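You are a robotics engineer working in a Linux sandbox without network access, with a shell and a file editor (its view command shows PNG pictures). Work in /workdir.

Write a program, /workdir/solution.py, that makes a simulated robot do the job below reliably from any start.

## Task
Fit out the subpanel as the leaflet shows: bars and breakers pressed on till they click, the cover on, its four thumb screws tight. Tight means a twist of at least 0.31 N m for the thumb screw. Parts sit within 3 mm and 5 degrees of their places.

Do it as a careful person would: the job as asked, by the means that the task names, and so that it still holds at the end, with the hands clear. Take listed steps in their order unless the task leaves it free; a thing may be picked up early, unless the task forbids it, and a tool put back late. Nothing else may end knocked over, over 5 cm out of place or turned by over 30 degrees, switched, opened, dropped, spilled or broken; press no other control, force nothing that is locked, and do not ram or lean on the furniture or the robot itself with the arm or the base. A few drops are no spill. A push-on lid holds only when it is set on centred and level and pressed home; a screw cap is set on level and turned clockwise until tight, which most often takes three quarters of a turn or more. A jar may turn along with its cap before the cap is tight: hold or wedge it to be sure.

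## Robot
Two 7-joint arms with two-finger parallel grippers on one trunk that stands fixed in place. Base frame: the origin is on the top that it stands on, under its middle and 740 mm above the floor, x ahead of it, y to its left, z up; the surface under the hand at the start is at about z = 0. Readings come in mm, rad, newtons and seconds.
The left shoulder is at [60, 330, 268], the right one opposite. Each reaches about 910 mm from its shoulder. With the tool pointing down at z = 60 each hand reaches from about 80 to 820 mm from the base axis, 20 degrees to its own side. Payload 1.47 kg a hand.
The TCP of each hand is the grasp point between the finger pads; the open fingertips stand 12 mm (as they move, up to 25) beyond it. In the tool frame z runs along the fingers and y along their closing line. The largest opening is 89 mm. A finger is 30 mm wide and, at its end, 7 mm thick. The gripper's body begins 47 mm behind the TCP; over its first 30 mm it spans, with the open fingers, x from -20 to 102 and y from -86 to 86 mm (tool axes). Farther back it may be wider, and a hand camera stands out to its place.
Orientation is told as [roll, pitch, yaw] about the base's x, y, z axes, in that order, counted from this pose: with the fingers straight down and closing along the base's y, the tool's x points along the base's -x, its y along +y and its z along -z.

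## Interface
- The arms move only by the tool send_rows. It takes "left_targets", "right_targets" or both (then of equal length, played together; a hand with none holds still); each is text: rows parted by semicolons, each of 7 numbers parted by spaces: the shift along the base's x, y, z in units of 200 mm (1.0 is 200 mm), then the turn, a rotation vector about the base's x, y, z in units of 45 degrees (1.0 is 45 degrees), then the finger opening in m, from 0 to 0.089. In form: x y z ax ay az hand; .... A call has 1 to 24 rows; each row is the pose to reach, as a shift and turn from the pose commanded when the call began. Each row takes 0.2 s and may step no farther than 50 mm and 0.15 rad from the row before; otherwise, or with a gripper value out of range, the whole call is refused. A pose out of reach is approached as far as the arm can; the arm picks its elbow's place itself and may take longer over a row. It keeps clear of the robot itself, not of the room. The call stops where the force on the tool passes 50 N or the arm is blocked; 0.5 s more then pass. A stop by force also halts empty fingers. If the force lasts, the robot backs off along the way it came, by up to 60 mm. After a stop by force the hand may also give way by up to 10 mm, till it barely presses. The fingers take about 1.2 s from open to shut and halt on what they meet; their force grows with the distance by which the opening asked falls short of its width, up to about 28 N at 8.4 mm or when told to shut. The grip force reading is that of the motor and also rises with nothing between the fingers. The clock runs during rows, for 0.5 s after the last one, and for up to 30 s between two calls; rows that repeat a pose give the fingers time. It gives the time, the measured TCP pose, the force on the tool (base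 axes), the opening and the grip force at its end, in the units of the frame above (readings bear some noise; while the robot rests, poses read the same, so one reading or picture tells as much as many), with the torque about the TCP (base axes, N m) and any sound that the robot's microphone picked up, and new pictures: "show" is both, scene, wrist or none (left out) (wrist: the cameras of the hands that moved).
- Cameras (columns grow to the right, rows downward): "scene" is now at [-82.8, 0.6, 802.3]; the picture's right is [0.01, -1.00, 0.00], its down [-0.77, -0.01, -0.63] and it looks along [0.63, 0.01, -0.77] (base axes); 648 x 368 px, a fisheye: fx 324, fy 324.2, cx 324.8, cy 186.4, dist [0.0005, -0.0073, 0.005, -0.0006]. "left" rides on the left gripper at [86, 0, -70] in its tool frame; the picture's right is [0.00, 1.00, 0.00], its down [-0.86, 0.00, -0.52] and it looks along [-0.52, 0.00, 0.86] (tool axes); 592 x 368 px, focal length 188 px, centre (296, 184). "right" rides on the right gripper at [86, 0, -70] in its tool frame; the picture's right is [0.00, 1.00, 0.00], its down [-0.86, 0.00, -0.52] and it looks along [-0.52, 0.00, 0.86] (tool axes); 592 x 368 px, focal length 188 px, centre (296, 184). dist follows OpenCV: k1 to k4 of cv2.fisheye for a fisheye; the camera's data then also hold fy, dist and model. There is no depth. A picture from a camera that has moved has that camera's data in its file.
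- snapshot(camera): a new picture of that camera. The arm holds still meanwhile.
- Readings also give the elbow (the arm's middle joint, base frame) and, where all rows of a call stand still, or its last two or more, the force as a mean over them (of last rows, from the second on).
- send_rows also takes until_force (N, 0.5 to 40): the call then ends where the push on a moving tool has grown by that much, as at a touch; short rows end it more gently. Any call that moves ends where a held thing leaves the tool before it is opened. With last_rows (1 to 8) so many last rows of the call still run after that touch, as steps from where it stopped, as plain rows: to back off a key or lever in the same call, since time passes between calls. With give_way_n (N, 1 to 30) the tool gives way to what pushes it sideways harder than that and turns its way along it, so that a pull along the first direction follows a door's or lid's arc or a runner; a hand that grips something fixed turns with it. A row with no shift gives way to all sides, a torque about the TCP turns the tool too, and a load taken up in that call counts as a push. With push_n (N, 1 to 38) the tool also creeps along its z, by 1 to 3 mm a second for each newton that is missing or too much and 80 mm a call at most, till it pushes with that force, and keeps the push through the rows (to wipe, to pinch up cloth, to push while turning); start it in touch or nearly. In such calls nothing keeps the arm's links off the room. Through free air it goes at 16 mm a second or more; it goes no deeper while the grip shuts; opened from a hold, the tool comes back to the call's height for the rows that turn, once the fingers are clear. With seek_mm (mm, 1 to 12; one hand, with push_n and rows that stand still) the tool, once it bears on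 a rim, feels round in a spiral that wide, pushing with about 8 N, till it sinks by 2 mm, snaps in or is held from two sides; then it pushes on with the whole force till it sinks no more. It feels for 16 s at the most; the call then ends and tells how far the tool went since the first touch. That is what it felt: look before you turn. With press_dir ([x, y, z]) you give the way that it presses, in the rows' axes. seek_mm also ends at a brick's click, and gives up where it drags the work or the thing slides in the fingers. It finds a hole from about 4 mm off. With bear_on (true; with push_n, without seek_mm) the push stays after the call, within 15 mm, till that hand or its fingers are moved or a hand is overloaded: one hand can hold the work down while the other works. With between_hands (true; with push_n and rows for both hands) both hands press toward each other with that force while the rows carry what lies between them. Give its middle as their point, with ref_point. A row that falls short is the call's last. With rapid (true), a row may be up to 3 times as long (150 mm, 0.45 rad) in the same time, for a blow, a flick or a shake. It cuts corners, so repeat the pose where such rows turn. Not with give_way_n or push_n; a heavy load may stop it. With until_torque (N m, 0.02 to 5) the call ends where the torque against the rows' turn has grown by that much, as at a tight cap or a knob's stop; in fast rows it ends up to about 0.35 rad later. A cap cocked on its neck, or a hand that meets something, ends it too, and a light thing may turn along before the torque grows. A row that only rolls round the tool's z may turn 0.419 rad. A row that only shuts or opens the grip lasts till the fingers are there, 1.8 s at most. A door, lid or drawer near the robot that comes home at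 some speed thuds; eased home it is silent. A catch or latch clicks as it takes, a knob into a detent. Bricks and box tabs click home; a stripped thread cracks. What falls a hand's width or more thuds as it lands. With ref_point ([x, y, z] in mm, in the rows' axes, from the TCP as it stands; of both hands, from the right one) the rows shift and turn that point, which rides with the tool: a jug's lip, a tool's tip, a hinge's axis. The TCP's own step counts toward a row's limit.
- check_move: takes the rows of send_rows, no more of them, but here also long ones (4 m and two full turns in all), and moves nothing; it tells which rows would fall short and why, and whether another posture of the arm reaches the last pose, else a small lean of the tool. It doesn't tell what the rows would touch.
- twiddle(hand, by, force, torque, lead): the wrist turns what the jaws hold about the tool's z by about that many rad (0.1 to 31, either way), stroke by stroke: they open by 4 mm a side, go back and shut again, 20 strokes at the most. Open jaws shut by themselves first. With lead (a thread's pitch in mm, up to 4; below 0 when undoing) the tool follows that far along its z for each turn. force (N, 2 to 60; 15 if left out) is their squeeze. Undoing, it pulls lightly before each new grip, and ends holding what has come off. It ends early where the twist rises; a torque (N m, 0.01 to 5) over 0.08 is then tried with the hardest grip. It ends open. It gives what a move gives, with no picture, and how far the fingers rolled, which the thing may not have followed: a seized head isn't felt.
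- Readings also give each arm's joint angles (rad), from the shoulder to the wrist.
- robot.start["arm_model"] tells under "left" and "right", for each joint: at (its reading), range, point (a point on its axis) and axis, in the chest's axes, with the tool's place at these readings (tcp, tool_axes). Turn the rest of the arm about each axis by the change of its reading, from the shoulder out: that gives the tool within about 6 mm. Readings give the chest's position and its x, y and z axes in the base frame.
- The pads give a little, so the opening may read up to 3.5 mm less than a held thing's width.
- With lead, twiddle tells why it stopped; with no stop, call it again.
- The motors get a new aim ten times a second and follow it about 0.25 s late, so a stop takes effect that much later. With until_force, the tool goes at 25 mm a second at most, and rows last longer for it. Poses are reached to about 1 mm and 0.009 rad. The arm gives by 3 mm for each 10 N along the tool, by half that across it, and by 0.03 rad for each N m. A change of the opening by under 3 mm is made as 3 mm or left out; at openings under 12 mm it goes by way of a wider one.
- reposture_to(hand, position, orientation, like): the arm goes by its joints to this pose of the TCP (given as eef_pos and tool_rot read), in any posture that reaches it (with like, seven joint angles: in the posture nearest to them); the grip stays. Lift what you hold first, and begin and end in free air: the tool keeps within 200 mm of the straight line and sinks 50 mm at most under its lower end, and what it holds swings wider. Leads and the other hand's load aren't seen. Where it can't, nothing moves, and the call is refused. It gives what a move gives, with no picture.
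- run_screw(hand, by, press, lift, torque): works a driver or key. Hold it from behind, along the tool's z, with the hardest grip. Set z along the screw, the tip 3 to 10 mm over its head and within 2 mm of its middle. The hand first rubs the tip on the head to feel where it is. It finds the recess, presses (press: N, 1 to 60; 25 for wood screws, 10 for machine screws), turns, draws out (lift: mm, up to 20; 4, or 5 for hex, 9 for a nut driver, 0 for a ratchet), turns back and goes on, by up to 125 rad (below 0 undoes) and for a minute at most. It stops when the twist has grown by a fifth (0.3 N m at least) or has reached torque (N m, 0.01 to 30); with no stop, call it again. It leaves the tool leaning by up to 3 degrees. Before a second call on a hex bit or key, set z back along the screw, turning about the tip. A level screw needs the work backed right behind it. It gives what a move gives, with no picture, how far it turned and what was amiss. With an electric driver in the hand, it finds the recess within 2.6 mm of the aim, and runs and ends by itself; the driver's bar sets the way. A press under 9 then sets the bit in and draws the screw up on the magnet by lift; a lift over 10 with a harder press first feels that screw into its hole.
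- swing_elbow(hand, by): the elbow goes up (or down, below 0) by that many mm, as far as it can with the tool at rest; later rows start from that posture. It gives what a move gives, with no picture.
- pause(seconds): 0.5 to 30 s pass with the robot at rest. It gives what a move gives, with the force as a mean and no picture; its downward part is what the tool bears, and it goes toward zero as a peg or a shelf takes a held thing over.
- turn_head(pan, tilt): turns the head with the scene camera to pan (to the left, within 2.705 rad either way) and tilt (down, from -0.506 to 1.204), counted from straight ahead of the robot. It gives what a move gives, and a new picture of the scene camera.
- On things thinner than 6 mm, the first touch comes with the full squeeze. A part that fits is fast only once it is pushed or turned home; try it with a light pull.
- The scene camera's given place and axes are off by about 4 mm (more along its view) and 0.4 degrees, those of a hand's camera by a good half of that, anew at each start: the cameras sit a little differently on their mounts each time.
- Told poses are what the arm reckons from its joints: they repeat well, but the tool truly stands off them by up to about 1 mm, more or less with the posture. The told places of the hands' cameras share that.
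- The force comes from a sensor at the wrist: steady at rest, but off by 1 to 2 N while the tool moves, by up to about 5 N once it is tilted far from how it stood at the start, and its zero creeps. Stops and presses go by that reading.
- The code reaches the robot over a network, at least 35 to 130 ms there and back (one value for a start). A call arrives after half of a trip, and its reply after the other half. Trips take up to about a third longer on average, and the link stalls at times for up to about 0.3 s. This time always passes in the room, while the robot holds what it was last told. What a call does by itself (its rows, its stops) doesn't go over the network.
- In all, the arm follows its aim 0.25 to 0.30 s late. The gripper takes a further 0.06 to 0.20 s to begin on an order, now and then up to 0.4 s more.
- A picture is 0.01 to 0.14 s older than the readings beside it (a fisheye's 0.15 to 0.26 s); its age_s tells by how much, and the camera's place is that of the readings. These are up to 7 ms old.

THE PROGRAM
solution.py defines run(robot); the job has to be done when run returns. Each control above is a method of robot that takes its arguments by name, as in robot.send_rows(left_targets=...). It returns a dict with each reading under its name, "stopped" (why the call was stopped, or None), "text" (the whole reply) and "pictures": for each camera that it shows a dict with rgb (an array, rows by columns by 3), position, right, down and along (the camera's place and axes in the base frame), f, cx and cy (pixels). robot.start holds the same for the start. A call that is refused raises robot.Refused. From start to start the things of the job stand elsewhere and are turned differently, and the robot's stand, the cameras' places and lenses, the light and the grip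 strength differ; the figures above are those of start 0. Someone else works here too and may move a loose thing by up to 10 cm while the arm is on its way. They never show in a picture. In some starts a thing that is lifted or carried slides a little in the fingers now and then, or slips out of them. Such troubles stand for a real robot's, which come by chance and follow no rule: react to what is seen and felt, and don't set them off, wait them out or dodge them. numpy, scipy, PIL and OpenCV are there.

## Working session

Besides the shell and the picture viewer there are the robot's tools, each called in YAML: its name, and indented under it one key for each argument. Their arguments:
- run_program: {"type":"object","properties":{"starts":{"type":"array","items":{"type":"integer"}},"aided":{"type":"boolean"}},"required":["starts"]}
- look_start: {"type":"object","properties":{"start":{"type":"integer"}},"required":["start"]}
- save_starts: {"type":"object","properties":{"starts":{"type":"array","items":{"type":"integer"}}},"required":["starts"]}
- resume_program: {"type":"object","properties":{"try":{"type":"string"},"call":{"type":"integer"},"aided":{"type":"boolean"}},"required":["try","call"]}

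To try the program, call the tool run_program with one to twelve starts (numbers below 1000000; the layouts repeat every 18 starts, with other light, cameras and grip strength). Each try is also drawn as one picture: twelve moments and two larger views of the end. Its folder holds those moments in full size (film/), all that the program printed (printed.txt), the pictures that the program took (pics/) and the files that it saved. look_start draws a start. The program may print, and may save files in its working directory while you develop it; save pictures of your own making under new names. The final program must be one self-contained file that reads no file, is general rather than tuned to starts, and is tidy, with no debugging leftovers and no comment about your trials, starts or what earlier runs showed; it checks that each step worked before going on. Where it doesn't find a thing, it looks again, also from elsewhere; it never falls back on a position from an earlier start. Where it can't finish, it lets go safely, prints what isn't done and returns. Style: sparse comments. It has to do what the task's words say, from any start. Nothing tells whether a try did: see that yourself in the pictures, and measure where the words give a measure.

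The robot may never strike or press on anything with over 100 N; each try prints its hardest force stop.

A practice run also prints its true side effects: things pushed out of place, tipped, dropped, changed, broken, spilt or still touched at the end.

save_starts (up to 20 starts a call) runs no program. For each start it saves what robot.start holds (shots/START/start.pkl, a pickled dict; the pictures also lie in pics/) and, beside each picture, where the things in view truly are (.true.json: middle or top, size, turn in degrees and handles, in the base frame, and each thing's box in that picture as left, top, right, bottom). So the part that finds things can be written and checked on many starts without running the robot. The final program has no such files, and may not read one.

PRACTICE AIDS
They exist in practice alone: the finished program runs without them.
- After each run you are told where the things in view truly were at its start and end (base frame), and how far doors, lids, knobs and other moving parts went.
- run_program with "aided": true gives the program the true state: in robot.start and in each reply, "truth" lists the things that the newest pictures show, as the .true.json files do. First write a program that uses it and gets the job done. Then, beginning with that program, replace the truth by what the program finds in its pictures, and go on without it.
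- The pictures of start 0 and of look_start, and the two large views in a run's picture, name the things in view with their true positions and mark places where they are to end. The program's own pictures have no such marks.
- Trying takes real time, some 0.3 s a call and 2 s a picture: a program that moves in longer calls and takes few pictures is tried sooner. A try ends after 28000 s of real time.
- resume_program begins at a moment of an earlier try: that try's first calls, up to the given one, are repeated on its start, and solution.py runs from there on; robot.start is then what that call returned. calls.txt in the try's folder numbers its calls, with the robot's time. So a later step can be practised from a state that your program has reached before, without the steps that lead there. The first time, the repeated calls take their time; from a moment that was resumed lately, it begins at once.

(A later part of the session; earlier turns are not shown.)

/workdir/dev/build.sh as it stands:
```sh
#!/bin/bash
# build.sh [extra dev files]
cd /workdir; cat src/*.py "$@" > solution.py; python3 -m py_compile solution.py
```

```bash
cd /workdir && sed -n 280,418p src/h_job.py; cat dev/z2.py; dev/build.sh dev/dbg.py dev/state.py dev/z2.py
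```

```text
            options.append((12, [goal], 0, Relief([(shape, T if shape is BOX else shift(z=-MOST_DROP) @ T) for shape, T in others])))
        if part.kind == "screw" and not (part.turns_needed == 0 and self.in_box(part.middle)):
            holes = [T for T in self.free_holes() if finisher.strain(T @ pointing_down((0, 0, 100), 180)) < 1]
            options.append((8, [T @ spin(Z, yaw) for T in holes for yaw in yaws], 0, here))
        for turns, hand in itertools.product(range(part.turns_needed + 1), self.hands):
            taker = finisher if turns == part.turns_needed == 0 and not part.failed else self.left
            cost = 60 + 30 * turns + 80 * (turns == part.turns_needed) + 60 * (hand is not taker)
            options.append((cost, *self.resting_places(part, turns, here, hand), here))
        best = None
        for (cost, targets, extras, relief), hand in itertools.product(options, self.hands):
            extras = np.add(extras, cost + 4 * (hand is not self.hand))
            best = plan_move(hand, part, np.array(targets), extras, here, relief, best.cost if best else np.inf) or best
        return best

    def push_free(self, part, goal, limit):
        """Slides a hemmed-in part, or the board beside it, if that makes a move cheaper than `limit`; tells whether it did."""
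        def displace(parts, way):
            for other in parts:
                other.pose = frame(way) @ other.pose
            self.board = self.board if part in parts else frame(way) @ self.board

        hand, others = min(self.hands, key=lambda hand: norm(hand.shoulder - part.middle)), self.known(but=part)
        riders = [other for other in self.loose if other is not part and self.on_board(other.middle)]
        aboard = [self.board] + [other.pose for other in riders]
        fixed = Relief([thing for thing in self.known() if all(thing[1] is not T for T in aboard)])
        around, beside = Relief(others), Relief([thing for thing in self.known() if thing[0] is not BOARD])
        options = [(*push, [part]) for push in itertools.islice(pushes(hand, part.shape, part.pose, (30, 50, 80, 120), 1, around, around), 8)]
        options += [(cost + 30, T, way, riders) for cost, T, way in pushes(hand, BOARD, self.board, (20,), 8, fixed, beside)
                    if norm(self.board_pushed + way) < 42]
        best = None
        for cost, T, way, parts in options:
            displace(parts, way)
            move = self.plan(part, goal)
            displace(parts, -way)
            if move and move.cost + cost / 2 < limit:
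                limit, best = move.cost + cost / 2, (T, way, parts)
        if best is None:
            return False
        T, way, parts = best
        self.use(hand).travel(shift(z=40) @ T, 0)
        if hand.ease_to(T[2, 3]):
            raise Trouble("the fingers met something")
        displace(parts, way)
        part.sure = False
        hand.slide(way + (5 if part in parts else 12) * unit(way), 2.5, until_force=8 if part in parts else 28)
        hand.slide(-3 * unit(way))
        if part not in parts:
            self.board_pushed += way
            self.survey(keep=part)
        return True

    def widen_gap(self):
        """Slides the box a little away from the board, once, for light and room between the two."""
        if self.gap_widened:
            return
        self.refind_box()
        side = np.sign(apply(inv(self.box), self.board[:3, 3])[1])
        way, yaw = -side * self.box[:3, 1], heading(self.box[:3, 0])
        hand, T = self.upright_at(apply(self.box, (0, side * (BOX_HALF[1] + 16), 42 + tip_reach(0))), (yaw, yaw + 180))
        self.use(hand).travel(shift(z=40) @ T, 0)
        if hand.ease_to(T[2, 3]):
            raise Trouble("the fingers met something")
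        self.gap_widened = True
        hand.slide(50 * way, 2.5, until_force=38)
        hand.slide(-10 * way)
        self.refind_box()

    def pick(self, part, move):
        """Takes a part up and tells the tool's pose on it."""
        hand = self.use(move.hand)
        hand.travel(shift(z=45) @ part.pose @ move.grasp, move.opening)
        views, others = [hand.look()], nearby(self.known(but=part), part.middle)
        dofs = "xy" if part.kind == "screw" else "xyc"
        seen = best_fit(part.shape, [part.pose], views, 4, dofs, (3, 2, 1.5, 1.5), others)
        if seen.match > 0.35 and norm(part.shape.middle(seen.pose) - part.middle) < 4.5:
            part.pose = seen.pose
        elif not part.doubted and len(views[0].outline(part.shape, part.pose, others)[0]) > 20:
            part.doubted = True
            raise Trouble("it is not where it was")
        T = part.pose @ move.grasp
        part.failed.append(T)
        hand.swing(shift(z=42) @ T)
        if hand.ease_to(T[2, 3]) and hand.at[2] > T[2, 3] + 2:
            raise Trouble("the fingers met something")
        hand.grip(0)
        if abs(hand.opening - move.width) > 2.5:
            raise Trouble(f"the fingers closed to {hand.opening} mm, not {move.width}")
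        grasp = inv(part.pose) @ T @ frame((inv(T) @ hand.pose)[:3, 3] * [1, 0, 1])
        hand.hold(part.shape, grasp)
        return grasp

    def aim(self, part, hand, place, grasp, height, may_turn):
        """Brings a held part right over a place in the box by sight; tells that place and the tool's pose on the part."""
        for _ in range(3):
            view = hand.look()
            held = in_hand(part.kind, grasp, view, may_turn)
            hand.hold(part.shape, held)
            part.pose = hand.pose @ inv(held)
            if not self.track_box(view, more=[part]):
                raise Trouble("the box does not show where it was")
            target = self.box @ place
            if part.kind == "screw" and view.eye[2] > LOWEST_EYE:
                hole = fit(COVER_HOLE, target, [view], "xy", (3, 2, 1.5), [(part.shape, part.pose)])
                target = hole.pose if hole.match > 0.45 and norm((hole.pose - target)[:3, 3]) < 2.5 else target
            T = shift(z=height) @ target @ held
            near = norm(rotvec(T @ inv(hand.pose))) < 0.05 and norm((T[:3, 3] - hand.at)[:2]) < 4
            hand.swing(T)
            if near:
                break
        return target, held

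    def feel_in(self, hand, T, entry, stop=-2.0):
        """Lowers a held part till the tool is `stop` above T, feeling for the way in where it catches."""
        def arrived():
            hand.ease_to(T[2, 3] + stop, 1.4 if entry is BREAKER_ENTRY else 1.0)
            return hand.at[2] - T[2, 3] < max(entry.free, stop + 1.5)
        if hand.ease_to(T[2, 3] + entry.feel, 4, 5):
            return False
        # A screw may stop on the lip of its hole, just short of its place, and would topple from there.
        if arrived() and entry is not SCREW_ENTRY:
            return True
        if entry is BREAKER_ENTRY:
            for nudge in NUDGES:
                aside = (T[:3, 3] + nudge * self.box[:3, 1] - hand.at) * [1, 1, 0]
                hand.rows([2 * Z, 2 * Z + aside])
                if arrived():
                    return True
        elif entry is not TABLE_ENTRY:
            for _ in range(2):
                hand.seek()
                if hand.at[2] - T[2, 3] < entry.free:
                    return True
        return False

    def put(self, part, move, grasp):
        """Sets a held part down at the move's target."""
        hand, target, in_box = move.hand, move.target, self.in_box(move.target[:3, 3])
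        entry = SCREW_ENTRY if part.kind == "screw" else BAR_ENTRY if part.kind in BAR_PLACES else BREAKER_ENTRY
        entry, place, held, stop = entry if in_box else TABLE_ENTRY, inv(self.box) @ target, grasp, -2.0


def _run0(robot):
    job = restore(robot)
    job.loose = []
    job.refind_box()
    job.use(job.left).travel(pointing_down((415, 28, 200), 180))
    job.shared["latched"] -= 1
    try:
        job.press_home()
    except Trouble as why:
        print("FAILED", why)
    job.let_go()
    job.hand.park()
```

resume_program:
  try: "035_start170"
  call: 687
  aided: true

```text
start 170: the program ran to its end; ended at 1809 s after 119 calls; force stops 0; side effects: none; picture: runs/042_start170/film.png
truly, at the start (base frame, mm): dead front cover middle [440.0, -460.0, 38.0], turned 7.0 degrees; double breaker middle [365.0, 290.0, 51.0], turned 90.0 degrees; plug-on breaker middle [481.0, 94.0, 51.0], turned 90.0 degrees; plug-on breaker middle [480.0, 310.0, 51.0], turned 90.0 degrees; plug-on breaker middle [366.0, 94.0, 51.0], turned 90.0 degrees; plug-on breaker middle [481.0, 148.0, 51.0], turned 90.0 degrees; plug-on breaker middle [366.0, 157.0, 51.0], turned 90.0 degrees; plug-on breaker middle [481.0, 256.0, 51.0], turned 90.0 degrees; plug-on breaker middle [481.0, 202.0, 51.0], turned 90.0 degrees; plug-on breaker middle [366.0, 220.0, 51.0], turned 90.0 degrees; neutral bar middle [617.0, 266.0, 24.0], turned 90.0 degrees; ground bar middle [618.0, 138.0, 24.0], turned 90.0 degrees; thumb screw middle [566.0, 112.0, 21.0], turned 90.0 degrees; thumb screw middle [566.0, 172.0, 21.0], turned 90.0 degrees; thumb screw middle [566.0, 232.0, 21.0], turned 90.0 degrees; thumb screw middle [565.0, 292.0, 21.0], turned 90.0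 degrees
truly, at the end (base frame, mm): dead front cover middle [498.0, -119.0, 74.0], turned 90.0 degrees; double breaker middle [498.0, -221.0, 47.0], turned 90.0 degrees; plug-on breaker middle [498.0, -183.0, 47.0], turned 90.0 degrees; plug-on breaker middle [498.0, -157.0, 47.0], turned 90.0 degrees; plug-on breaker middle [498.0, -132.0, 47.0], turned 90.0 degrees; plug-on breaker middle [498.0, -107.0, 47.0], turned 90.0 degrees; plug-on breaker middle [498.0, -81.0, 47.0], turned 90.0 degrees; plug-on breaker middle [499.0, -5.0, 47.0], turned 90.0 degrees; plug-on breaker middle [498.0, -30.0, 47.0], turned 90.0 degrees; plug-on breaker middle [498.0, -56.0, 47.0], turned 90.0 degrees; thumb screw middle [580.0, -268.0, 62.0], turned -72.0 degrees; thumb screw middle [414.0, -267.0, 62.0], turned -165.0 degrees; thumb screw middle [582.0, 28.0, 62.0], turned 6.0 degrees; cover rest middle [469.0, -461.0, 10.0], turned 98.0 degrees; breaker board middle [476.0, 202.0, 9.0], turned 90.0 degrees; subpanel box middle [498.0, -119.0, 28.0], turned 90.0 degrees
1805 FAILED it did not click
end 1808.9 calls 119 pics 1 cpu 2
```

```bash
cd /workdir && dev/build.sh dev/dbg.py && cp -r src src_v5
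```

```text
(no output)
```

run_program:
  starts: [206,207,208,209,210,211,212,213,214,215,216,218]
  aided: true

```text
start 206: the program ran to its end; ended at 1900 s after 732 calls; force stops 0; side effects: none; picture: runs/043_start206/film.png
truly, at the start (base frame, mm): dead front cover middle [440.0, -460.0, 38.0], turned 7.0 degrees; double breaker middle [365.0, 290.0, 51.0], turned 90.0 degrees; plug-on breaker middle [481.0, 94.0, 51.0], turned 90.0 degrees; plug-on breaker middle [480.0, 310.0, 51.0], turned 90.0 degrees; plug-on breaker middle [366.0, 94.0, 51.0], turned 90.0 degrees; plug-on breaker middle [481.0, 148.0, 51.0], turned 90.0 degrees; plug-on breaker middle [366.0, 157.0, 51.0], turned 90.0 degrees; plug-on breaker middle [481.0, 256.0, 51.0], turned 90.0 degrees; plug-on breaker middle [481.0, 202.0, 51.0], turned 90.0 degrees; plug-on breaker middle [366.0, 220.0, 51.0], turned 90.0 degrees; neutral bar middle [617.0, 266.0, 24.0], turned 90.0 degrees; ground bar middle [618.0, 138.0, 24.0], turned 90.0 degrees; thumb screw middle [566.0, 112.0, 21.0], turned 90.0 degrees; thumb screw middle [566.0, 172.0, 21.0], turned 90.0 degrees; thumb screw middle [566.0, 232.0, 21.0], turned 90.0 degrees; thumb screw middle [565.0, 292.0, 21.0], turned 90.0 degrees
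truly, at the end (base frame, mm): dead front cover middle [496.0, -121.0, 74.0], turned 91.0 degrees; double breaker middle [497.0, -222.0, 47.0], turned 90.0 degrees; plug-on breaker middle [497.0, -183.0, 47.0], turned 90.0 degrees; plug-on breaker middle [497.0, -158.0, 47.0], turned 90.0 degrees; plug-on breaker middle [496.0, -133.0, 47.0], turned 90.0 degrees; plug-on breaker middle [496.0, -107.0, 47.0], turned 90.0 degrees; plug-on breaker middle [496.0, -82.0, 47.0], turned 90.0 degrees; plug-on breaker middle [495.0, -6.0, 47.0], turned 91.0 degrees; plug-on breaker middle [495.0, -31.0, 47.0], turned 91.0 degrees; plug-on breaker middle [496.0, -56.0, 47.0], turned 90.0 degrees; thumb screw middle [580.0, -267.0, 62.0], turned 73.0 degrees; thumb screw middle [414.0, -269.0, 62.0], turned -15.0 degrees; thumb screw middle [578.0, 29.0, 62.0], turned -79.0 degrees; thumb screw middle [412.0, 27.0, 62.0], turned -99.0 degrees; cover rest middle [469.0, -461.0, 10.0], turned 98.0 degrees; breaker board middle [476.0, 202.0, 9.0], turned 90.0 degrees
772 screw: it sticks where it is; trying again
809 screw: it sticks where it is; trying again
end 1900.2 calls 732 pics 90 cpu 55

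start 207: the program ran to its end; ended at 3289 s after 1403 calls; force stops 0; side effects: cover screw2 on the floor; picture: runs/043_start207/film.png
truly, at the start (base frame, mm): dead front cover middle [523.0, -439.0, 38.0], turned 17.0 degrees; double breaker middle [403.0, 393.0, 51.0], turned 90.0 degrees; plug-on breaker middle [518.0, 197.0, 51.0], turned 90.0 degrees; plug-on breaker middle [518.0, 413.0, 51.0], turned 90.0 degrees; plug-on breaker middle [403.0, 197.0, 51.0], turned 90.0 degrees; plug-on breaker middle [518.0, 251.0, 51.0], turned 90.0 degrees; plug-on breaker middle [403.0, 260.0, 51.0], turned 90.0 degrees; plug-on breaker middle [518.0, 359.0, 51.0], turned 90.0 degrees; plug-on breaker middle [518.0, 305.0, 51.0], turned 90.0 degrees; plug-on breaker middle [403.0, 323.0, 51.0], turned 90.0 degrees; neutral bar middle [655.0, 369.0, 24.0], turned 90.0 degrees; ground bar middle [655.0, 241.0, 24.0], turned 90.0 degrees; thumb screw middle [603.0, 215.0, 21.0], turned 90.0 degrees; thumb screw middle [603.0, 275.0, 21.0], turned 90.0 degrees; thumb screw middle [674.0, 495.0, 14.0], turned -76.0 degrees; thumb screw middle [603.0, 395.0, 21.0], turned 90.0 degrees
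truly, at the end (base frame, mm): dead front cover middle [495.0, -59.0, 74.0], turned 90.0 degrees; double breaker middle [496.0, -160.0, 47.0], turned 90.0 degrees; plug-on breaker middle [496.0, -122.0, 47.0], turned 90.0 degrees; plug-on breaker middle [496.0, -97.0, 47.0], turned 90.0 degrees; plug-on breaker middle [496.0, -71.0, 47.0], turned 90.0 degrees; plug-on breaker middle [496.0, -46.0, 47.0], turned 90.0 degrees; plug-on breaker middle [496.0, -21.0, 47.0], turned 90.0 degrees; plug-on breaker middle [495.0, 56.0, 47.0], turned 90.0 degrees; plug-on breaker middle [495.0, 30.0, 47.0], turned 90.0 degrees; plug-on breaker middle [495.0, 5.0, 47.0], turned 90.0 degrees; thumb screw middle [579.0, -207.0, 62.0], turned -71.0 degrees; thumb screw middle [413.0, -207.0, 62.0], turned -144.0 degrees; thumb screw middle [578.0, 89.0, 62.0], turned -70.0 degrees; cover rest middle [532.0, -361.0, 10.0], turned 88.0 degrees; breaker board middle [513.0, 305.0, 9.0], turned 90.0 degrees
592 blue: it slipped out of the fingers; trying again
1664 screw: it slipped out of the fingers; trying again
3286 thumb screw 4: it was not found
3286 not done: thumb screw 4, all breakers latched
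end 3288.9 calls 1396 pics 438 cpu 392

start 208: the program ran to its end; ended at 2091 s after 818 calls; force stops 0; side effects: none; picture: runs/043_start208/film.png
truly, at the start (base frame, mm): dead front cover middle [546.0, -510.0, 34.0], turned 103.0 degrees; double breaker middle [403.0, 293.0, 51.0], turned 90.0 degrees; plug-on breaker middle [518.0, 97.0, 51.0], turned 90.0 degrees; plug-on breaker middle [518.0, 313.0, 51.0], turned 90.0 degrees; plug-on breaker middle [403.0, 97.0, 51.0], turned 90.0 degrees; plug-on breaker middle [518.0, 151.0, 51.0], turned 90.0 degrees; plug-on breaker middle [403.0, 160.0, 51.0], turned 90.0 degrees; plug-on breaker middle [518.0, 259.0, 51.0], turned 90.0 degrees; plug-on breaker middle [518.0, 205.0, 51.0], turned 90.0 degrees; plug-on breaker middle [403.0, 223.0, 51.0], turned 90.0 degrees; neutral bar middle [655.0, 269.0, 24.0], turned 90.0 degrees; ground bar middle [688.0, 118.0, 6.0], turned -92.0 degrees; thumb screw middle [601.0, 374.0, 14.0], turned -165.0 degrees; thumb screw middle [603.0, 175.0, 21.0], turned 90.0 degrees; thumb screw middle [603.0, 235.0, 21.0], turned 90.0 degrees; thumb screw middle [603.0, 295.0, 21.0], turned 90.0 degrees
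truly, at the end (base frame, mm): dead front cover middle [497.0, -120.0, 74.0], turned 90.0 degrees; double breaker middle [496.0, -222.0, 47.0], turned 90.0 degrees; plug-on breaker middle [496.0, -183.0, 47.0], turned 90.0 degrees; plug-on breaker middle [496.0, -158.0, 47.0], turned 90.0 degrees; plug-on breaker middle [496.0, -133.0, 47.0], turned 90.0 degrees; plug-on breaker middle [496.0, -107.0, 47.0], turned 90.0 degrees; plug-on breaker middle [496.0, -82.0, 47.0], turned 90.0 degrees; plug-on breaker middle [496.0, -6.0, 47.0], turned 90.0 degrees; plug-on breaker middle [496.0, -31.0, 47.0], turned 90.0 degrees; plug-on breaker middle [496.0, -56.0, 47.0], turned 90.0 degrees; thumb screw middle [414.0, 28.0, 62.0], turned 61.0 degrees; thumb screw middle [579.0, -268.0, 62.0], turned -101.0 degrees; thumb screw middle [413.0, -268.0, 62.0], turned -11.0 degrees; thumb screw middle [580.0, 28.0, 62.0], turned -104.0 degrees; cover rest middle [506.0, -447.0, 10.0], turned 101.0 degrees; breaker board middle [495.0, 206.0, 9.0], turned 90.0 degrees
227 copper: it does not sit in its place; trying again
382 white: it does not sit in its place; trying again
1777 screw: it is not where it was; trying again
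end 2090.6 calls 818 pics 107 cpu 94

start 209: the program ran to its end; ended at 1838 s after 710 calls; force stops 0; side effects: none; picture: runs/043_start209/film.png
truly, at the start (base frame, mm): dead front cover middle [424.0, -394.0, 38.0], turned -171.0 degrees; double breaker middle [403.0, 393.0, 51.0], turned 90.0 degrees; plug-on breaker middle [518.0, 197.0, 51.0], turned 90.0 degrees; plug-on breaker middle [518.0, 413.0, 51.0], turned 90.0 degrees; plug-on breaker middle [403.0, 197.0, 51.0], turned 90.0 degrees; plug-on breaker middle [518.0, 251.0, 51.0], turned 90.0 degrees; plug-on breaker middle [403.0, 260.0, 51.0], turned 90.0 degrees; plug-on breaker middle [518.0, 359.0, 51.0], turned 90.0 degrees; plug-on breaker middle [518.0, 305.0, 51.0], turned 90.0 degrees; plug-on breaker middle [403.0, 323.0, 51.0], turned 90.0 degrees; neutral bar middle [655.0, 369.0, 24.0], turned 90.0 degrees; ground bar middle [655.0, 241.0, 24.0], turned 90.0 degrees; thumb screw middle [617.0, 143.0, 14.0], turned 165.0 degrees; thumb screw middle [587.0, 446.0, 9.0], turned 108.0 degrees; thumb screw middle [603.0, 396.0, 21.0], turned -20.0 degrees; thumb screw middle [690.0, 418.0, 14.0], turned -5.0 degrees
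truly, at the end (base frame, mm): dead front cover middle [497.0, -19.0, 74.0], turned -89.0 degrees; double breaker middle [497.0, -121.0, 47.0], turned 91.0 degrees; plug-on breaker middle [497.0, -83.0, 47.0], turned 91.0 degrees; plug-on breaker middle [497.0, -57.0, 47.0], turned 91.0 degrees; plug-on breaker middle [496.0, -32.0, 47.0], turned 91.0 degrees; plug-on breaker middle [496.0, -6.0, 47.0], turned 91.0 degrees; plug-on breaker middle [496.0, 19.0, 47.0], turned 91.0 degrees; plug-on breaker middle [495.0, 95.0, 47.0], turned 91.0 degrees; plug-on breaker middle [495.0, 70.0, 47.0], turned 91.0 degrees; plug-on breaker middle [496.0, 44.0, 47.0], turned 91.0 degrees; thumb screw middle [581.0, -166.0, 62.0], turned -89.0 degrees; thumb screw middle [412.0, 128.0, 62.0], turned 136.0 degrees; thumb screw middle [415.0, -168.0, 62.0], turned -120.0 degrees; thumb screw middle [578.0, 130.0, 62.0], turned -116.0 degrees; cover rest middle [446.0, -356.0, 10.0], turned 84.0 degrees; breaker board middle [513.0, 305.0, 9.0], turned 90.0 degrees
end 1837.6 calls 710 pics 90 cpu 66

start 210: the program ran to its end; ended at 1466 s after 843 calls; force stops 0; side effects: none; picture: runs/043_start210/film.png
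truly, at the start (base frame, mm): dead front cover middle [518.0, -424.0, 37.0], turned -61.0 degrees; double breaker middle [394.0, 384.0, 51.0], turned 90.0 degrees; plug-on breaker middle [509.0, 188.0, 51.0], turned 90.0 degrees; plug-on breaker middle [509.0, 404.0, 51.0], turned 90.0 degrees; plug-on breaker middle [394.0, 188.0, 51.0], turned 90.0 degrees; plug-on breaker middle [509.0, 242.0, 51.0], turned 90.0 degrees; plug-on breaker middle [394.0, 251.0, 51.0], turned 90.0 degrees; plug-on breaker middle [509.0, 350.0, 51.0], turned 90.0 degrees; plug-on breaker middle [509.0, 296.0, 51.0], turned 90.0 degrees; plug-on breaker middle [394.0, 314.0, 51.0], turned 90.0 degrees; neutral bar middle [658.0, 388.0, 24.0], turned 86.0 degrees; ground bar middle [650.0, 161.0, 22.0], turned 81.0 degrees; thumb screw middle [594.0, 206.0, 21.0], turned 90.0 degrees; thumb screw middle [594.0, 266.0, 21.0], turned 90.0 degrees; thumb screw middle [594.0, 326.0, 21.0], turned 90.0 degrees; thumb screw middle [567.0, 502.0, 12.0], turned 138.0 degrees
truly, at the end (base frame, mm): dead front cover middle [498.0, -20.0, 74.0], turned -90.0 degrees; double breaker middle [497.0, -121.0, 47.0], turned 90.0 degrees; plug-on breaker middle [497.0, -83.0, 47.0], turned 90.0 degrees; plug-on breaker middle [497.0, -58.0, 47.0], turned 90.0 degrees; plug-on breaker middle [497.0, -32.0, 47.0], turned 90.0 degrees; plug-on breaker middle [497.0, -7.0, 47.0], turned 90.0 degrees; plug-on breaker middle [498.0, 19.0, 47.0], turned 90.0 degrees; plug-on breaker middle [498.0, 95.0, 47.0], turned 90.0 degrees; plug-on breaker middle [498.0, 69.0, 47.0], turned 90.0 degrees; plug-on breaker middle [498.0, 44.0, 47.0], turned 90.0 degrees; thumb screw middle [414.0, -167.0, 65.0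], turned 9.0 degrees; thumb screw middle [594.0, 266.0, 21.0], turned 90.0 degrees; cover rest middle [493.0, -346.0, 10.0], turned 105.0 degrees; breaker board middle [504.0, 296.0, 9.0], turned 90.0 degrees
839 screw: it sticks where it is; trying again
884 screw: it sticks where it is; trying again
931 screw: it sticks where it is; trying again
980 screw: it sticks where it is; trying again
1028 screw: it sticks where it is; trying again
1074 screw: it sticks where it is; trying again
1124 screw: it sticks where it is; trying again
1162 screw: it sticks where it is; trying again
1214 screw: it sticks where it is; trying again
1250 screw: it sticks where it is; trying again
1287 screw: it sticks where it is; trying again
1330 screw: it sticks where it is; trying again
1364 screw: it sticks where it is; trying again
1408 screw: it sticks where it is; trying again
1453 screw: it sticks where it is; trying again
1462 thumb screw 1: it could not be fitted
1462 not done: thumb screw 1, thumb screw 2, thumb screw 3, thumb screw 4, all breakers latched
end 1465.7 calls 843 pics 139 cpu 85

start 211: the program ran to its end; ended at 1731 s after 645 calls; force stops 0; side effects: none; picture: runs/043_start211/film.png
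truly, at the start (base frame, mm): dead front cover middle [534.0, -291.0, 38.0], turned 42.0 degrees; double breaker middle [375.0, 486.0, 51.0], turned 100.0 degrees; plug-on breaker middle [523.0, 313.0, 51.0], turned 100.0 degrees; plug-on breaker middle [485.0, 526.0, 51.0], turned 100.0 degrees; plug-on breaker middle [410.0, 293.0, 51.0], turned 100.0 degrees; plug-on breaker middle [513.0, 366.0, 51.0], turned 100.0 degrees; plug-on breaker middle [399.0, 355.0, 51.0], turned 100.0 degrees; plug-on breaker middle [494.0, 472.0, 51.0], turned 100.0 degrees; plug-on breaker middle [504.0, 419.0, 51.0], turned 100.0 degrees; plug-on breaker middle [388.0, 417.0, 51.0], turned 100.0 degrees; neutral bar middle [622.0, 491.0, 24.0], turned -97.0 degrees; ground bar middle [665.0, 319.0, 24.0], turned 99.0 degrees; thumb screw middle [603.0, 346.0, 21.0], turned 100.0 degrees; thumb screw middle [593.0, 405.0, 21.0], turned 100.0 degrees; thumb screw middle [582.0, 464.0, 21.0], turned 100.0 degrees; thumb screw middle [572.0, 523.0, 21.0], turned 100.0 degrees
truly, at the end (base frame, mm): dead front cover middle [494.0, 82.0, 74.0], turned 91.0 degrees; double breaker middle [496.0, -20.0, 47.0], turned 91.0 degrees; plug-on breaker middle [495.0, 69.0, 47.0], turned 91.0 degrees; plug-on breaker middle [495.0, 44.0, 47.0], turned 91.0 degrees; plug-on breaker middle [496.0, 18.0, 47.0], turned 91.0 degrees; plug-on breaker middle [495.0, 94.0, 47.0], turned 91.0 degrees; plug-on breaker middle [494.0, 120.0, 47.0], turned 91.0 degrees; plug-on breaker middle [493.0, 196.0, 47.0], turned 91.0 degrees; plug-on breaker middle [494.0, 171.0, 47.0], turned 91.0 degrees; plug-on breaker middle [494.0, 145.0, 47.0], turned 91.0 degrees; thumb screw middle [580.0,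 -65.0, 62.0], turned -62.0 degrees; thumb screw middle [414.0, -67.0, 62.0], turned -77.0 degrees; thumb screw middle [576.0, 231.0, 62.0], turned -78.0 degrees; thumb screw middle [410.0, 229.0, 62.0], turned -63.0 degrees; breaker board middle [499.0, 418.0, 9.0], turned 100.0 degrees; cover rest middle [522.0, -233.0, 10.0], turned 94.0 degrees
end 1731.3 calls 645 pics 78 cpu 44

start 212: the program ran to its end; ended at 1961 s after 757 calls; force stops 0; side effects: none; picture: runs/043_start212/film.png
truly, at the start (base frame, mm): dead front cover middle [429.0, -469.0, 38.0], turned 17.0 degrees; double breaker middle [403.0, 343.0, 51.0], turned 90.0 degrees; plug-on breaker middle [518.0, 147.0, 51.0], turned 90.0 degrees; plug-on breaker middle [518.0, 363.0, 51.0], turned 90.0 degrees; plug-on breaker middle [403.0, 147.0, 51.0], turned 90.0 degrees; plug-on breaker middle [518.0, 201.0, 51.0], turned 90.0 degrees; plug-on breaker middle [403.0, 210.0, 51.0], turned 90.0 degrees; plug-on breaker middle [518.0, 309.0, 51.0], turned 90.0 degrees; plug-on breaker middle [518.0, 255.0, 51.0], turned 90.0 degrees; plug-on breaker middle [403.0, 273.0, 51.0], turned 90.0 degrees; neutral bar middle [709.0, 373.0, 6.0], turned -95.0 degrees; ground bar middle [642.0, 265.0, 24.0], turned -82.0 degrees; thumb screw middle [603.0, 165.0, 21.0], turned 90.0 degrees; thumb screw middle [603.0, 225.0, 21.0], turned 90.0 degrees; thumb screw middle [603.0, 285.0, 21.0], turned 90.0 degrees; thumb screw middle [599.0, 396.0, 14.0], turned -161.0 degrees
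truly, at the end (base frame, mm): dead front cover middle [497.0, -70.0, 74.0], turned 90.0 degrees; double breaker middle [495.0, -172.0, 47.0], turned 90.0 degrees; plug-on breaker middle [495.0, -134.0, 47.0], turned 90.0 degrees; plug-on breaker middle [496.0, -108.0, 47.0], turned 90.0 degrees; plug-on breaker middle [496.0, -83.0, 47.0], turned 90.0 degrees; plug-on breaker middle [496.0, -58.0, 47.0], turned 90.0 degrees; plug-on breaker middle [496.0, -32.0, 47.0], turned 90.0 degrees; plug-on breaker middle [496.0, 44.0, 47.0], turned 90.0 degrees; plug-on breaker middle [496.0, 19.0, 47.0], turned 90.0 degrees; plug-on breaker middle [496.0, -7.0, 47.0], turned 90.0 degrees; thumb screw middle [578.0, -219.0, 62.0], turned 59.0 degrees; thumb screw middle [412.0, -218.0, 62.0], turned 15.0 degrees; thumb screw middle [579.0, 77.0, 62.0], turned 84.0 degrees; thumb screw middle [413.0, 78.0, 62.0], turned 27.0 degrees; cover rest middle [455.0, -402.0, 10.0], turned 90.0 degrees; breaker board middle [489.0, 255.0, 9.0], turned 90.0 degrees
end 1960.5 calls 757 pics 98 cpu 95

start 213: the program ran to its end; ended at 1924 s after 738 calls; force stops 0; side effects: none; picture: runs/043_start213/film.png
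truly, at the start (base frame, mm): dead front cover middle [472.0, -466.0, 38.0], turned -174.0 degrees; double breaker middle [390.0, 285.0, 51.0], turned 89.0 degrees; plug-on breaker middle [500.0, 87.0, 51.0], turned 89.0 degrees; plug-on breaker middle [505.0, 303.0, 51.0], turned 89.0 degrees; plug-on breaker middle [385.0, 89.0, 51.0], turned 89.0 degrees; plug-on breaker middle [502.0, 141.0, 51.0], turned 89.0 degrees; plug-on breaker middle [387.0, 152.0, 51.0], turned 89.0 degrees; plug-on breaker middle [504.0, 249.0, 51.0], turned 89.0 degrees; plug-on breaker middle [503.0, 195.0, 51.0], turned 89.0 degrees; plug-on breaker middle [388.0, 215.0, 51.0], turned 89.0 degrees; neutral bar middle [650.0, 330.0, 21.0], turned -91.0 degrees; ground bar middle [654.0, 78.0, 24.0], turned 52.0 degrees; thumb screw middle [592.0, 375.0, 12.0], turned -2.0 degrees; thumb screw middle [452.0, 345.0, 14.0], turned 0.0 degrees; thumb screw middle [588.0, 223.0, 21.0], turned 89.0 degrees; thumb screw middle [590.0, 283.0, 21.0], turned 89.0 degrees
truly, at the end (base frame, mm): dead front cover middle [496.0, -119.0, 74.0], turned -90.0 degrees; double breaker middle [496.0, -221.0, 47.0], turned 90.0 degrees; plug-on breaker middle [496.0, -183.0, 47.0], turned 90.0 degrees; plug-on breaker middle [496.0, -157.0, 47.0], turned 90.0 degrees; plug-on breaker middle [496.0, -132.0, 47.0], turned 90.0 degrees; plug-on breaker middle [496.0, -106.0, 47.0], turned 90.0 degrees; plug-on breaker middle [496.0, -81.0, 47.0], turned 90.0 degrees; plug-on breaker middle [495.0, -5.0, 47.0], turned 90.0 degrees; plug-on breaker middle [495.0, -30.0, 47.0], turned 90.0 degrees; plug-on breaker middle [495.0, -56.0, 47.0], turned 90.0 degrees; thumb screw middle [412.0, 29.0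, 62.0], turned 107.0 degrees; thumb screw middle [578.0, 29.0, 62.0], turned -170.0 degrees; thumb screw middle [579.0, -267.0, 62.0], turned -90.0 degrees; thumb screw middle [413.0, -267.0, 62.0], turned -7.0 degrees; cover rest middle [472.0, -466.0, 10.0], turned 96.0 degrees; breaker board middle [498.0, 195.0, 9.0], turned 89.0 degrees
end 1924.3 calls 738 pics 92 cpu 55

start 214: the program ran to its end; ended at 2150 s after 819 calls; force stops 0; side effects: none; picture: runs/043_start214/film.png
truly, at the start (base frame, mm): dead front cover middle [501.0, -557.0, 37.0], turned -108.0 degrees; double breaker middle [424.0, 292.0, 51.0], turned 87.0 degrees; plug-on breaker middle [529.0, 91.0, 51.0], turned 87.0 degrees; plug-on breaker middle [540.0, 306.0, 51.0], turned 87.0 degrees; plug-on breaker middle [414.0, 96.0, 51.0], turned 87.0 degrees; plug-on breaker middle [532.0, 144.0, 51.0], turned 87.0 degrees; plug-on breaker middle [418.0, 159.0, 51.0], turned 87.0 degrees; plug-on breaker middle [537.0, 252.0, 51.0], turned 87.0 degrees; plug-on breaker middle [535.0, 198.0, 51.0], turned 87.0 degrees; plug-on breaker middle [421.0, 222.0, 51.0], turned 87.0 degrees; neutral bar middle [704.0, 185.0, 6.0], turned 93.0 degrees; ground bar middle [652.0, 60.0, 23.0], turned -95.0 degrees; thumb screw middle [615.0, 104.0, 21.0], turned 87.0 degrees; thumb screw middle [618.0, 164.0, 21.0], turned 87.0 degrees; thumb screw middle [621.0, 224.0, 21.0], turned 87.0 degrees; thumb screw middle [624.0, 372.0, 12.0], turned -15.0 degrees
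truly, at the end (base frame, mm): dead front cover middle [492.0, -117.0, 74.0], turned -89.0 degrees; double breaker middle [493.0, -219.0, 47.0], turned 91.0 degrees; plug-on breaker middle [493.0, -181.0, 47.0], turned 91.0 degrees; plug-on breaker middle [492.0, -155.0, 47.0], turned 91.0 degrees; plug-on breaker middle [492.0, -130.0, 47.0], turned 91.0 degrees; plug-on breaker middle [492.0, -105.0, 47.0], turned 91.0 degrees; plug-on breaker middle [491.0, -79.0, 47.0], turned 91.0 degrees; plug-on breaker middle [490.0, -3.0, 47.0], turned 91.0 degrees; plug-on breaker middle [490.0, -28.0, 47.0], turned 91.0 degrees; plug-on breaker middle [491.0, -54.0, 47.0], turned 91.0 degrees; thumb screw middle [577.0, -264.0, 62.0], turned -66.0 degrees; thumb screw middle [411.0, -266.0, 62.0], turned -99.0 degrees; thumb screw middle [573.0, 32.0, 62.0], turned 89.0 degrees; thumb screw middle [407.0, 30.0, 62.0], turned 109.0 degrees; cover rest middle [505.0, -458.0, 10.0], turned 106.0 degrees; breaker board middle [515.0, 199.0, 9.0], turned 89.0 degrees
294 silver: it does not go into its place; trying again
end 2149.9 calls 819 pics 107 cpu 97

start 215: the program ran to its end; ended at 1847 s after 745 calls; force stops 0; side effects: none; picture: runs/043_start215/film.png
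truly, at the start (base frame, mm): dead front cover middle [396.0, -487.0, 38.0], turned 36.0 degrees; double breaker middle [402.0, 344.0, 51.0], turned 88.0 degrees; plug-on breaker middle [511.0, 145.0, 51.0], turned 88.0 degrees; plug-on breaker middle [517.0, 361.0, 51.0], turned 88.0 degrees; plug-on breaker middle [396.0, 148.0, 51.0], turned 88.0 degrees; plug-on breaker middle [513.0, 199.0, 51.0], turned 88.0 degrees; plug-on breaker middle [398.0, 211.0, 51.0], turned 88.0 degrees; plug-on breaker middle [516.0, 307.0, 51.0], turned 88.0 degrees; plug-on breaker middle [514.0, 253.0, 51.0], turned 88.0 degrees; plug-on breaker middle [400.0, 274.0, 51.0], turned 88.0 degrees; neutral bar middle [684.0, 349.0, 20.0], turned 55.0 degrees; ground bar middle [649.0, 185.0, 24.0], turned 88.0 degrees; thumb screw middle [597.0, 160.0, 21.0], turned 88.0 degrees; thumb screw middle [598.0, 220.0, 21.0], turned 88.0 degrees; thumb screw middle [600.0, 280.0, 21.0], turned 88.0 degrees; thumb screw middle [613.0, 441.0, 14.0], turned -101.0 degrees
truly, at the end (base frame, mm): dead front cover middle [499.0, -70.0, 74.0], turned 90.0 degrees; double breaker middle [498.0, -171.0, 47.0], turned 90.0 degrees; plug-on breaker middle [498.0, -133.0, 47.0], turned 90.0 degrees; plug-on breaker middle [498.0, -108.0, 47.0], turned 90.0 degrees; plug-on breaker middle [498.0, -82.0, 47.0], turned 90.0 degrees; plug-on breaker middle [498.0, -57.0, 47.0], turned 90.0 degrees; plug-on breaker middle [498.0, -32.0, 47.0], turned 90.0 degrees; plug-on breaker middle [498.0, 45.0, 47.0], turned 90.0 degrees; plug-on breaker middle [498.0, 19.0, 47.0], turned 90.0 degrees; plug-on breaker middle [498.0, -6.0, 47.0], turned 90.0 degrees; thumb screw middle [581.0, -218.0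, 62.0], turned -85.0 degrees; thumb screw middle [415.0, -218.0, 62.0], turned -147.0 degrees; thumb screw middle [581.0, 78.0, 62.0], turned 1.0 degrees; thumb screw middle [415.0, 78.0, 62.0], turned -132.0 degrees; cover rest middle [453.0, -403.0, 10.0], turned 83.0 degrees; breaker board middle [509.0, 253.0, 9.0], turned 88.0 degrees
249 white: it slipped out of the fingers; trying again
end 1847.5 calls 745 pics 93 cpu 53

start 216: the program ran to its end; ended at 1981 s after 771 calls; force stops 0; side effects: none; picture: runs/043_start216/film.png
truly, at the start (base frame, mm): dead front cover middle [501.0, -486.0, 38.0], turned -6.0 degrees; double breaker middle [401.0, 296.0, 51.0], turned 90.0 degrees; plug-on breaker middle [517.0, 101.0, 51.0], turned 90.0 degrees; plug-on breaker middle [516.0, 317.0, 51.0], turned 90.0 degrees; plug-on breaker middle [402.0, 100.0, 51.0], turned 90.0 degrees; plug-on breaker middle [516.0, 155.0, 51.0], turned 90.0 degrees; plug-on breaker middle [401.0, 163.0, 51.0], turned 90.0 degrees; plug-on breaker middle [516.0, 263.0, 51.0], turned 90.0 degrees; plug-on breaker middle [516.0, 209.0, 51.0], turned 90.0 degrees; plug-on breaker middle [401.0, 226.0, 51.0], turned 90.0 degrees; neutral bar middle [678.0, 320.0, 23.0], turned 43.0 degrees; ground bar middle [653.0, 145.0, 24.0], turned 90.0 degrees; thumb screw middle [602.0, 119.0, 21.0], turned 90.0 degrees; thumb screw middle [668.0, 63.0, 14.0], turned -50.0 degrees; thumb screw middle [601.0, 239.0, 21.0], turned 90.0 degrees; thumb screw middle [687.0, 238.0, 9.0], turned 52.0 degrees
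truly, at the end (base frame, mm): dead front cover middle [496.0, -120.0, 74.0], turned -91.0 degrees; double breaker middle [494.0, -221.0, 47.0], turned 89.0 degrees; plug-on breaker middle [495.0, -183.0, 47.0], turned 89.0 degrees; plug-on breaker middle [495.0, -158.0, 47.0], turned 89.0 degrees; plug-on breaker middle [496.0, -133.0, 47.0], turned 89.0 degrees; plug-on breaker middle [496.0, -107.0, 47.0], turned 89.0 degrees; plug-on breaker middle [497.0, -82.0, 47.0], turned 89.0 degrees; plug-on breaker middle [498.0, -6.0, 47.0], turned 89.0 degrees; plug-on breaker middle [497.0, -31.0, 47.0], turned 89.0 degrees; plug-on breaker middle [497.0, -56.0, 47.0], turned 89.0 degrees; thumb screw middle [411.0, -267.0, 62.0], turned -13.0 degrees; thumb screw middle [577.0, -269.0, 62.0], turned 69.0 degrees; thumb screw middle [581.0, 27.0, 62.0], turned -78.0 degrees; thumb screw middle [415.0, 29.0, 62.0], turned 16.0 degrees; cover rest middle [476.0, -441.0, 10.0], turned 86.0 degrees; breaker board middle [511.0, 209.0, 9.0], turned 90.0 degrees
185 copper: it does not sit in its place; trying again
end 1980.5 calls 771 pics 92 cpu 70

start 218: the program ran to its end; ended at 1970 s after 763 calls; force stops 0; side effects: none; picture: runs/043_start218/film.png
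truly, at the start (base frame, mm): dead front cover middle [465.0, -549.0, 38.0], turned -137.0 degrees; double breaker middle [403.0, 281.0, 51.0], turned 97.0 degrees; plug-on breaker middle [540.0, 100.0, 51.0], turned 97.0 degrees; plug-on breaker middle [515.0, 315.0, 51.0], turned 97.0 degrees; plug-on breaker middle [426.0, 87.0, 51.0], turned 97.0 degrees; plug-on breaker middle [534.0, 154.0, 51.0], turned 97.0 degrees; plug-on breaker middle [419.0, 149.0, 51.0], turned 97.0 degrees; plug-on breaker middle [521.0, 261.0, 51.0], turned 97.0 degrees; plug-on breaker middle [528.0, 208.0, 51.0], turned 97.0 degrees; plug-on breaker middle [411.0, 212.0, 51.0], turned 97.0 degrees; neutral bar middle [700.0, 361.0, 6.0], turned 122.0 degrees; ground bar middle [695.0, 91.0, 20.0], turned -33.0 degrees; thumb screw middle [623.0, 128.0, 21.0], turned 97.0 degrees; thumb screw middle [632.0, 29.0, 14.0], turned 176.0 degrees; thumb screw middle [608.0, 247.0, 21.0], turned 97.0 degrees; thumb screw middle [601.0, 307.0, 21.0], turned 97.0 degrees
truly, at the end (base frame, mm): dead front cover middle [498.0, -120.0, 74.0], turned -90.0 degrees; double breaker middle [498.0, -221.0, 47.0], turned 90.0 degrees; plug-on breaker middle [498.0, -132.0, 47.0], turned 90.0 degrees; plug-on breaker middle [498.0, -157.0, 47.0], turned 90.0 degrees; plug-on breaker middle [498.0, -183.0, 47.0], turned 90.0 degrees; plug-on breaker middle [497.0, -107.0, 47.0], turned 90.0 degrees; plug-on breaker middle [497.0, -81.0, 47.0], turned 90.0 degrees; plug-on breaker middle [497.0, -5.0, 47.0], turned 90.0 degrees; plug-on breaker middle [497.0, -30.0, 47.0], turned 90.0 degrees; plug-on breaker middle [497.0, -56.0, 47.0], turned 90.0 degrees; thumb screw middle [581.0, -267.0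, 62.0], turned -74.0 degrees; thumb screw middle [415.0, -268.0, 62.0], turned -121.0 degrees; thumb screw middle [580.0, 29.0, 62.0], turned 99.0 degrees; thumb screw middle [414.0, 28.0, 62.0], turned -158.0 degrees; cover rest middle [456.0, -470.0, 10.0], turned 102.0 degrees; breaker board middle [523.0, 207.0, 9.0], turned 97.0 degrees
end 1970.0 calls 763 pics 100 cpu 78
```

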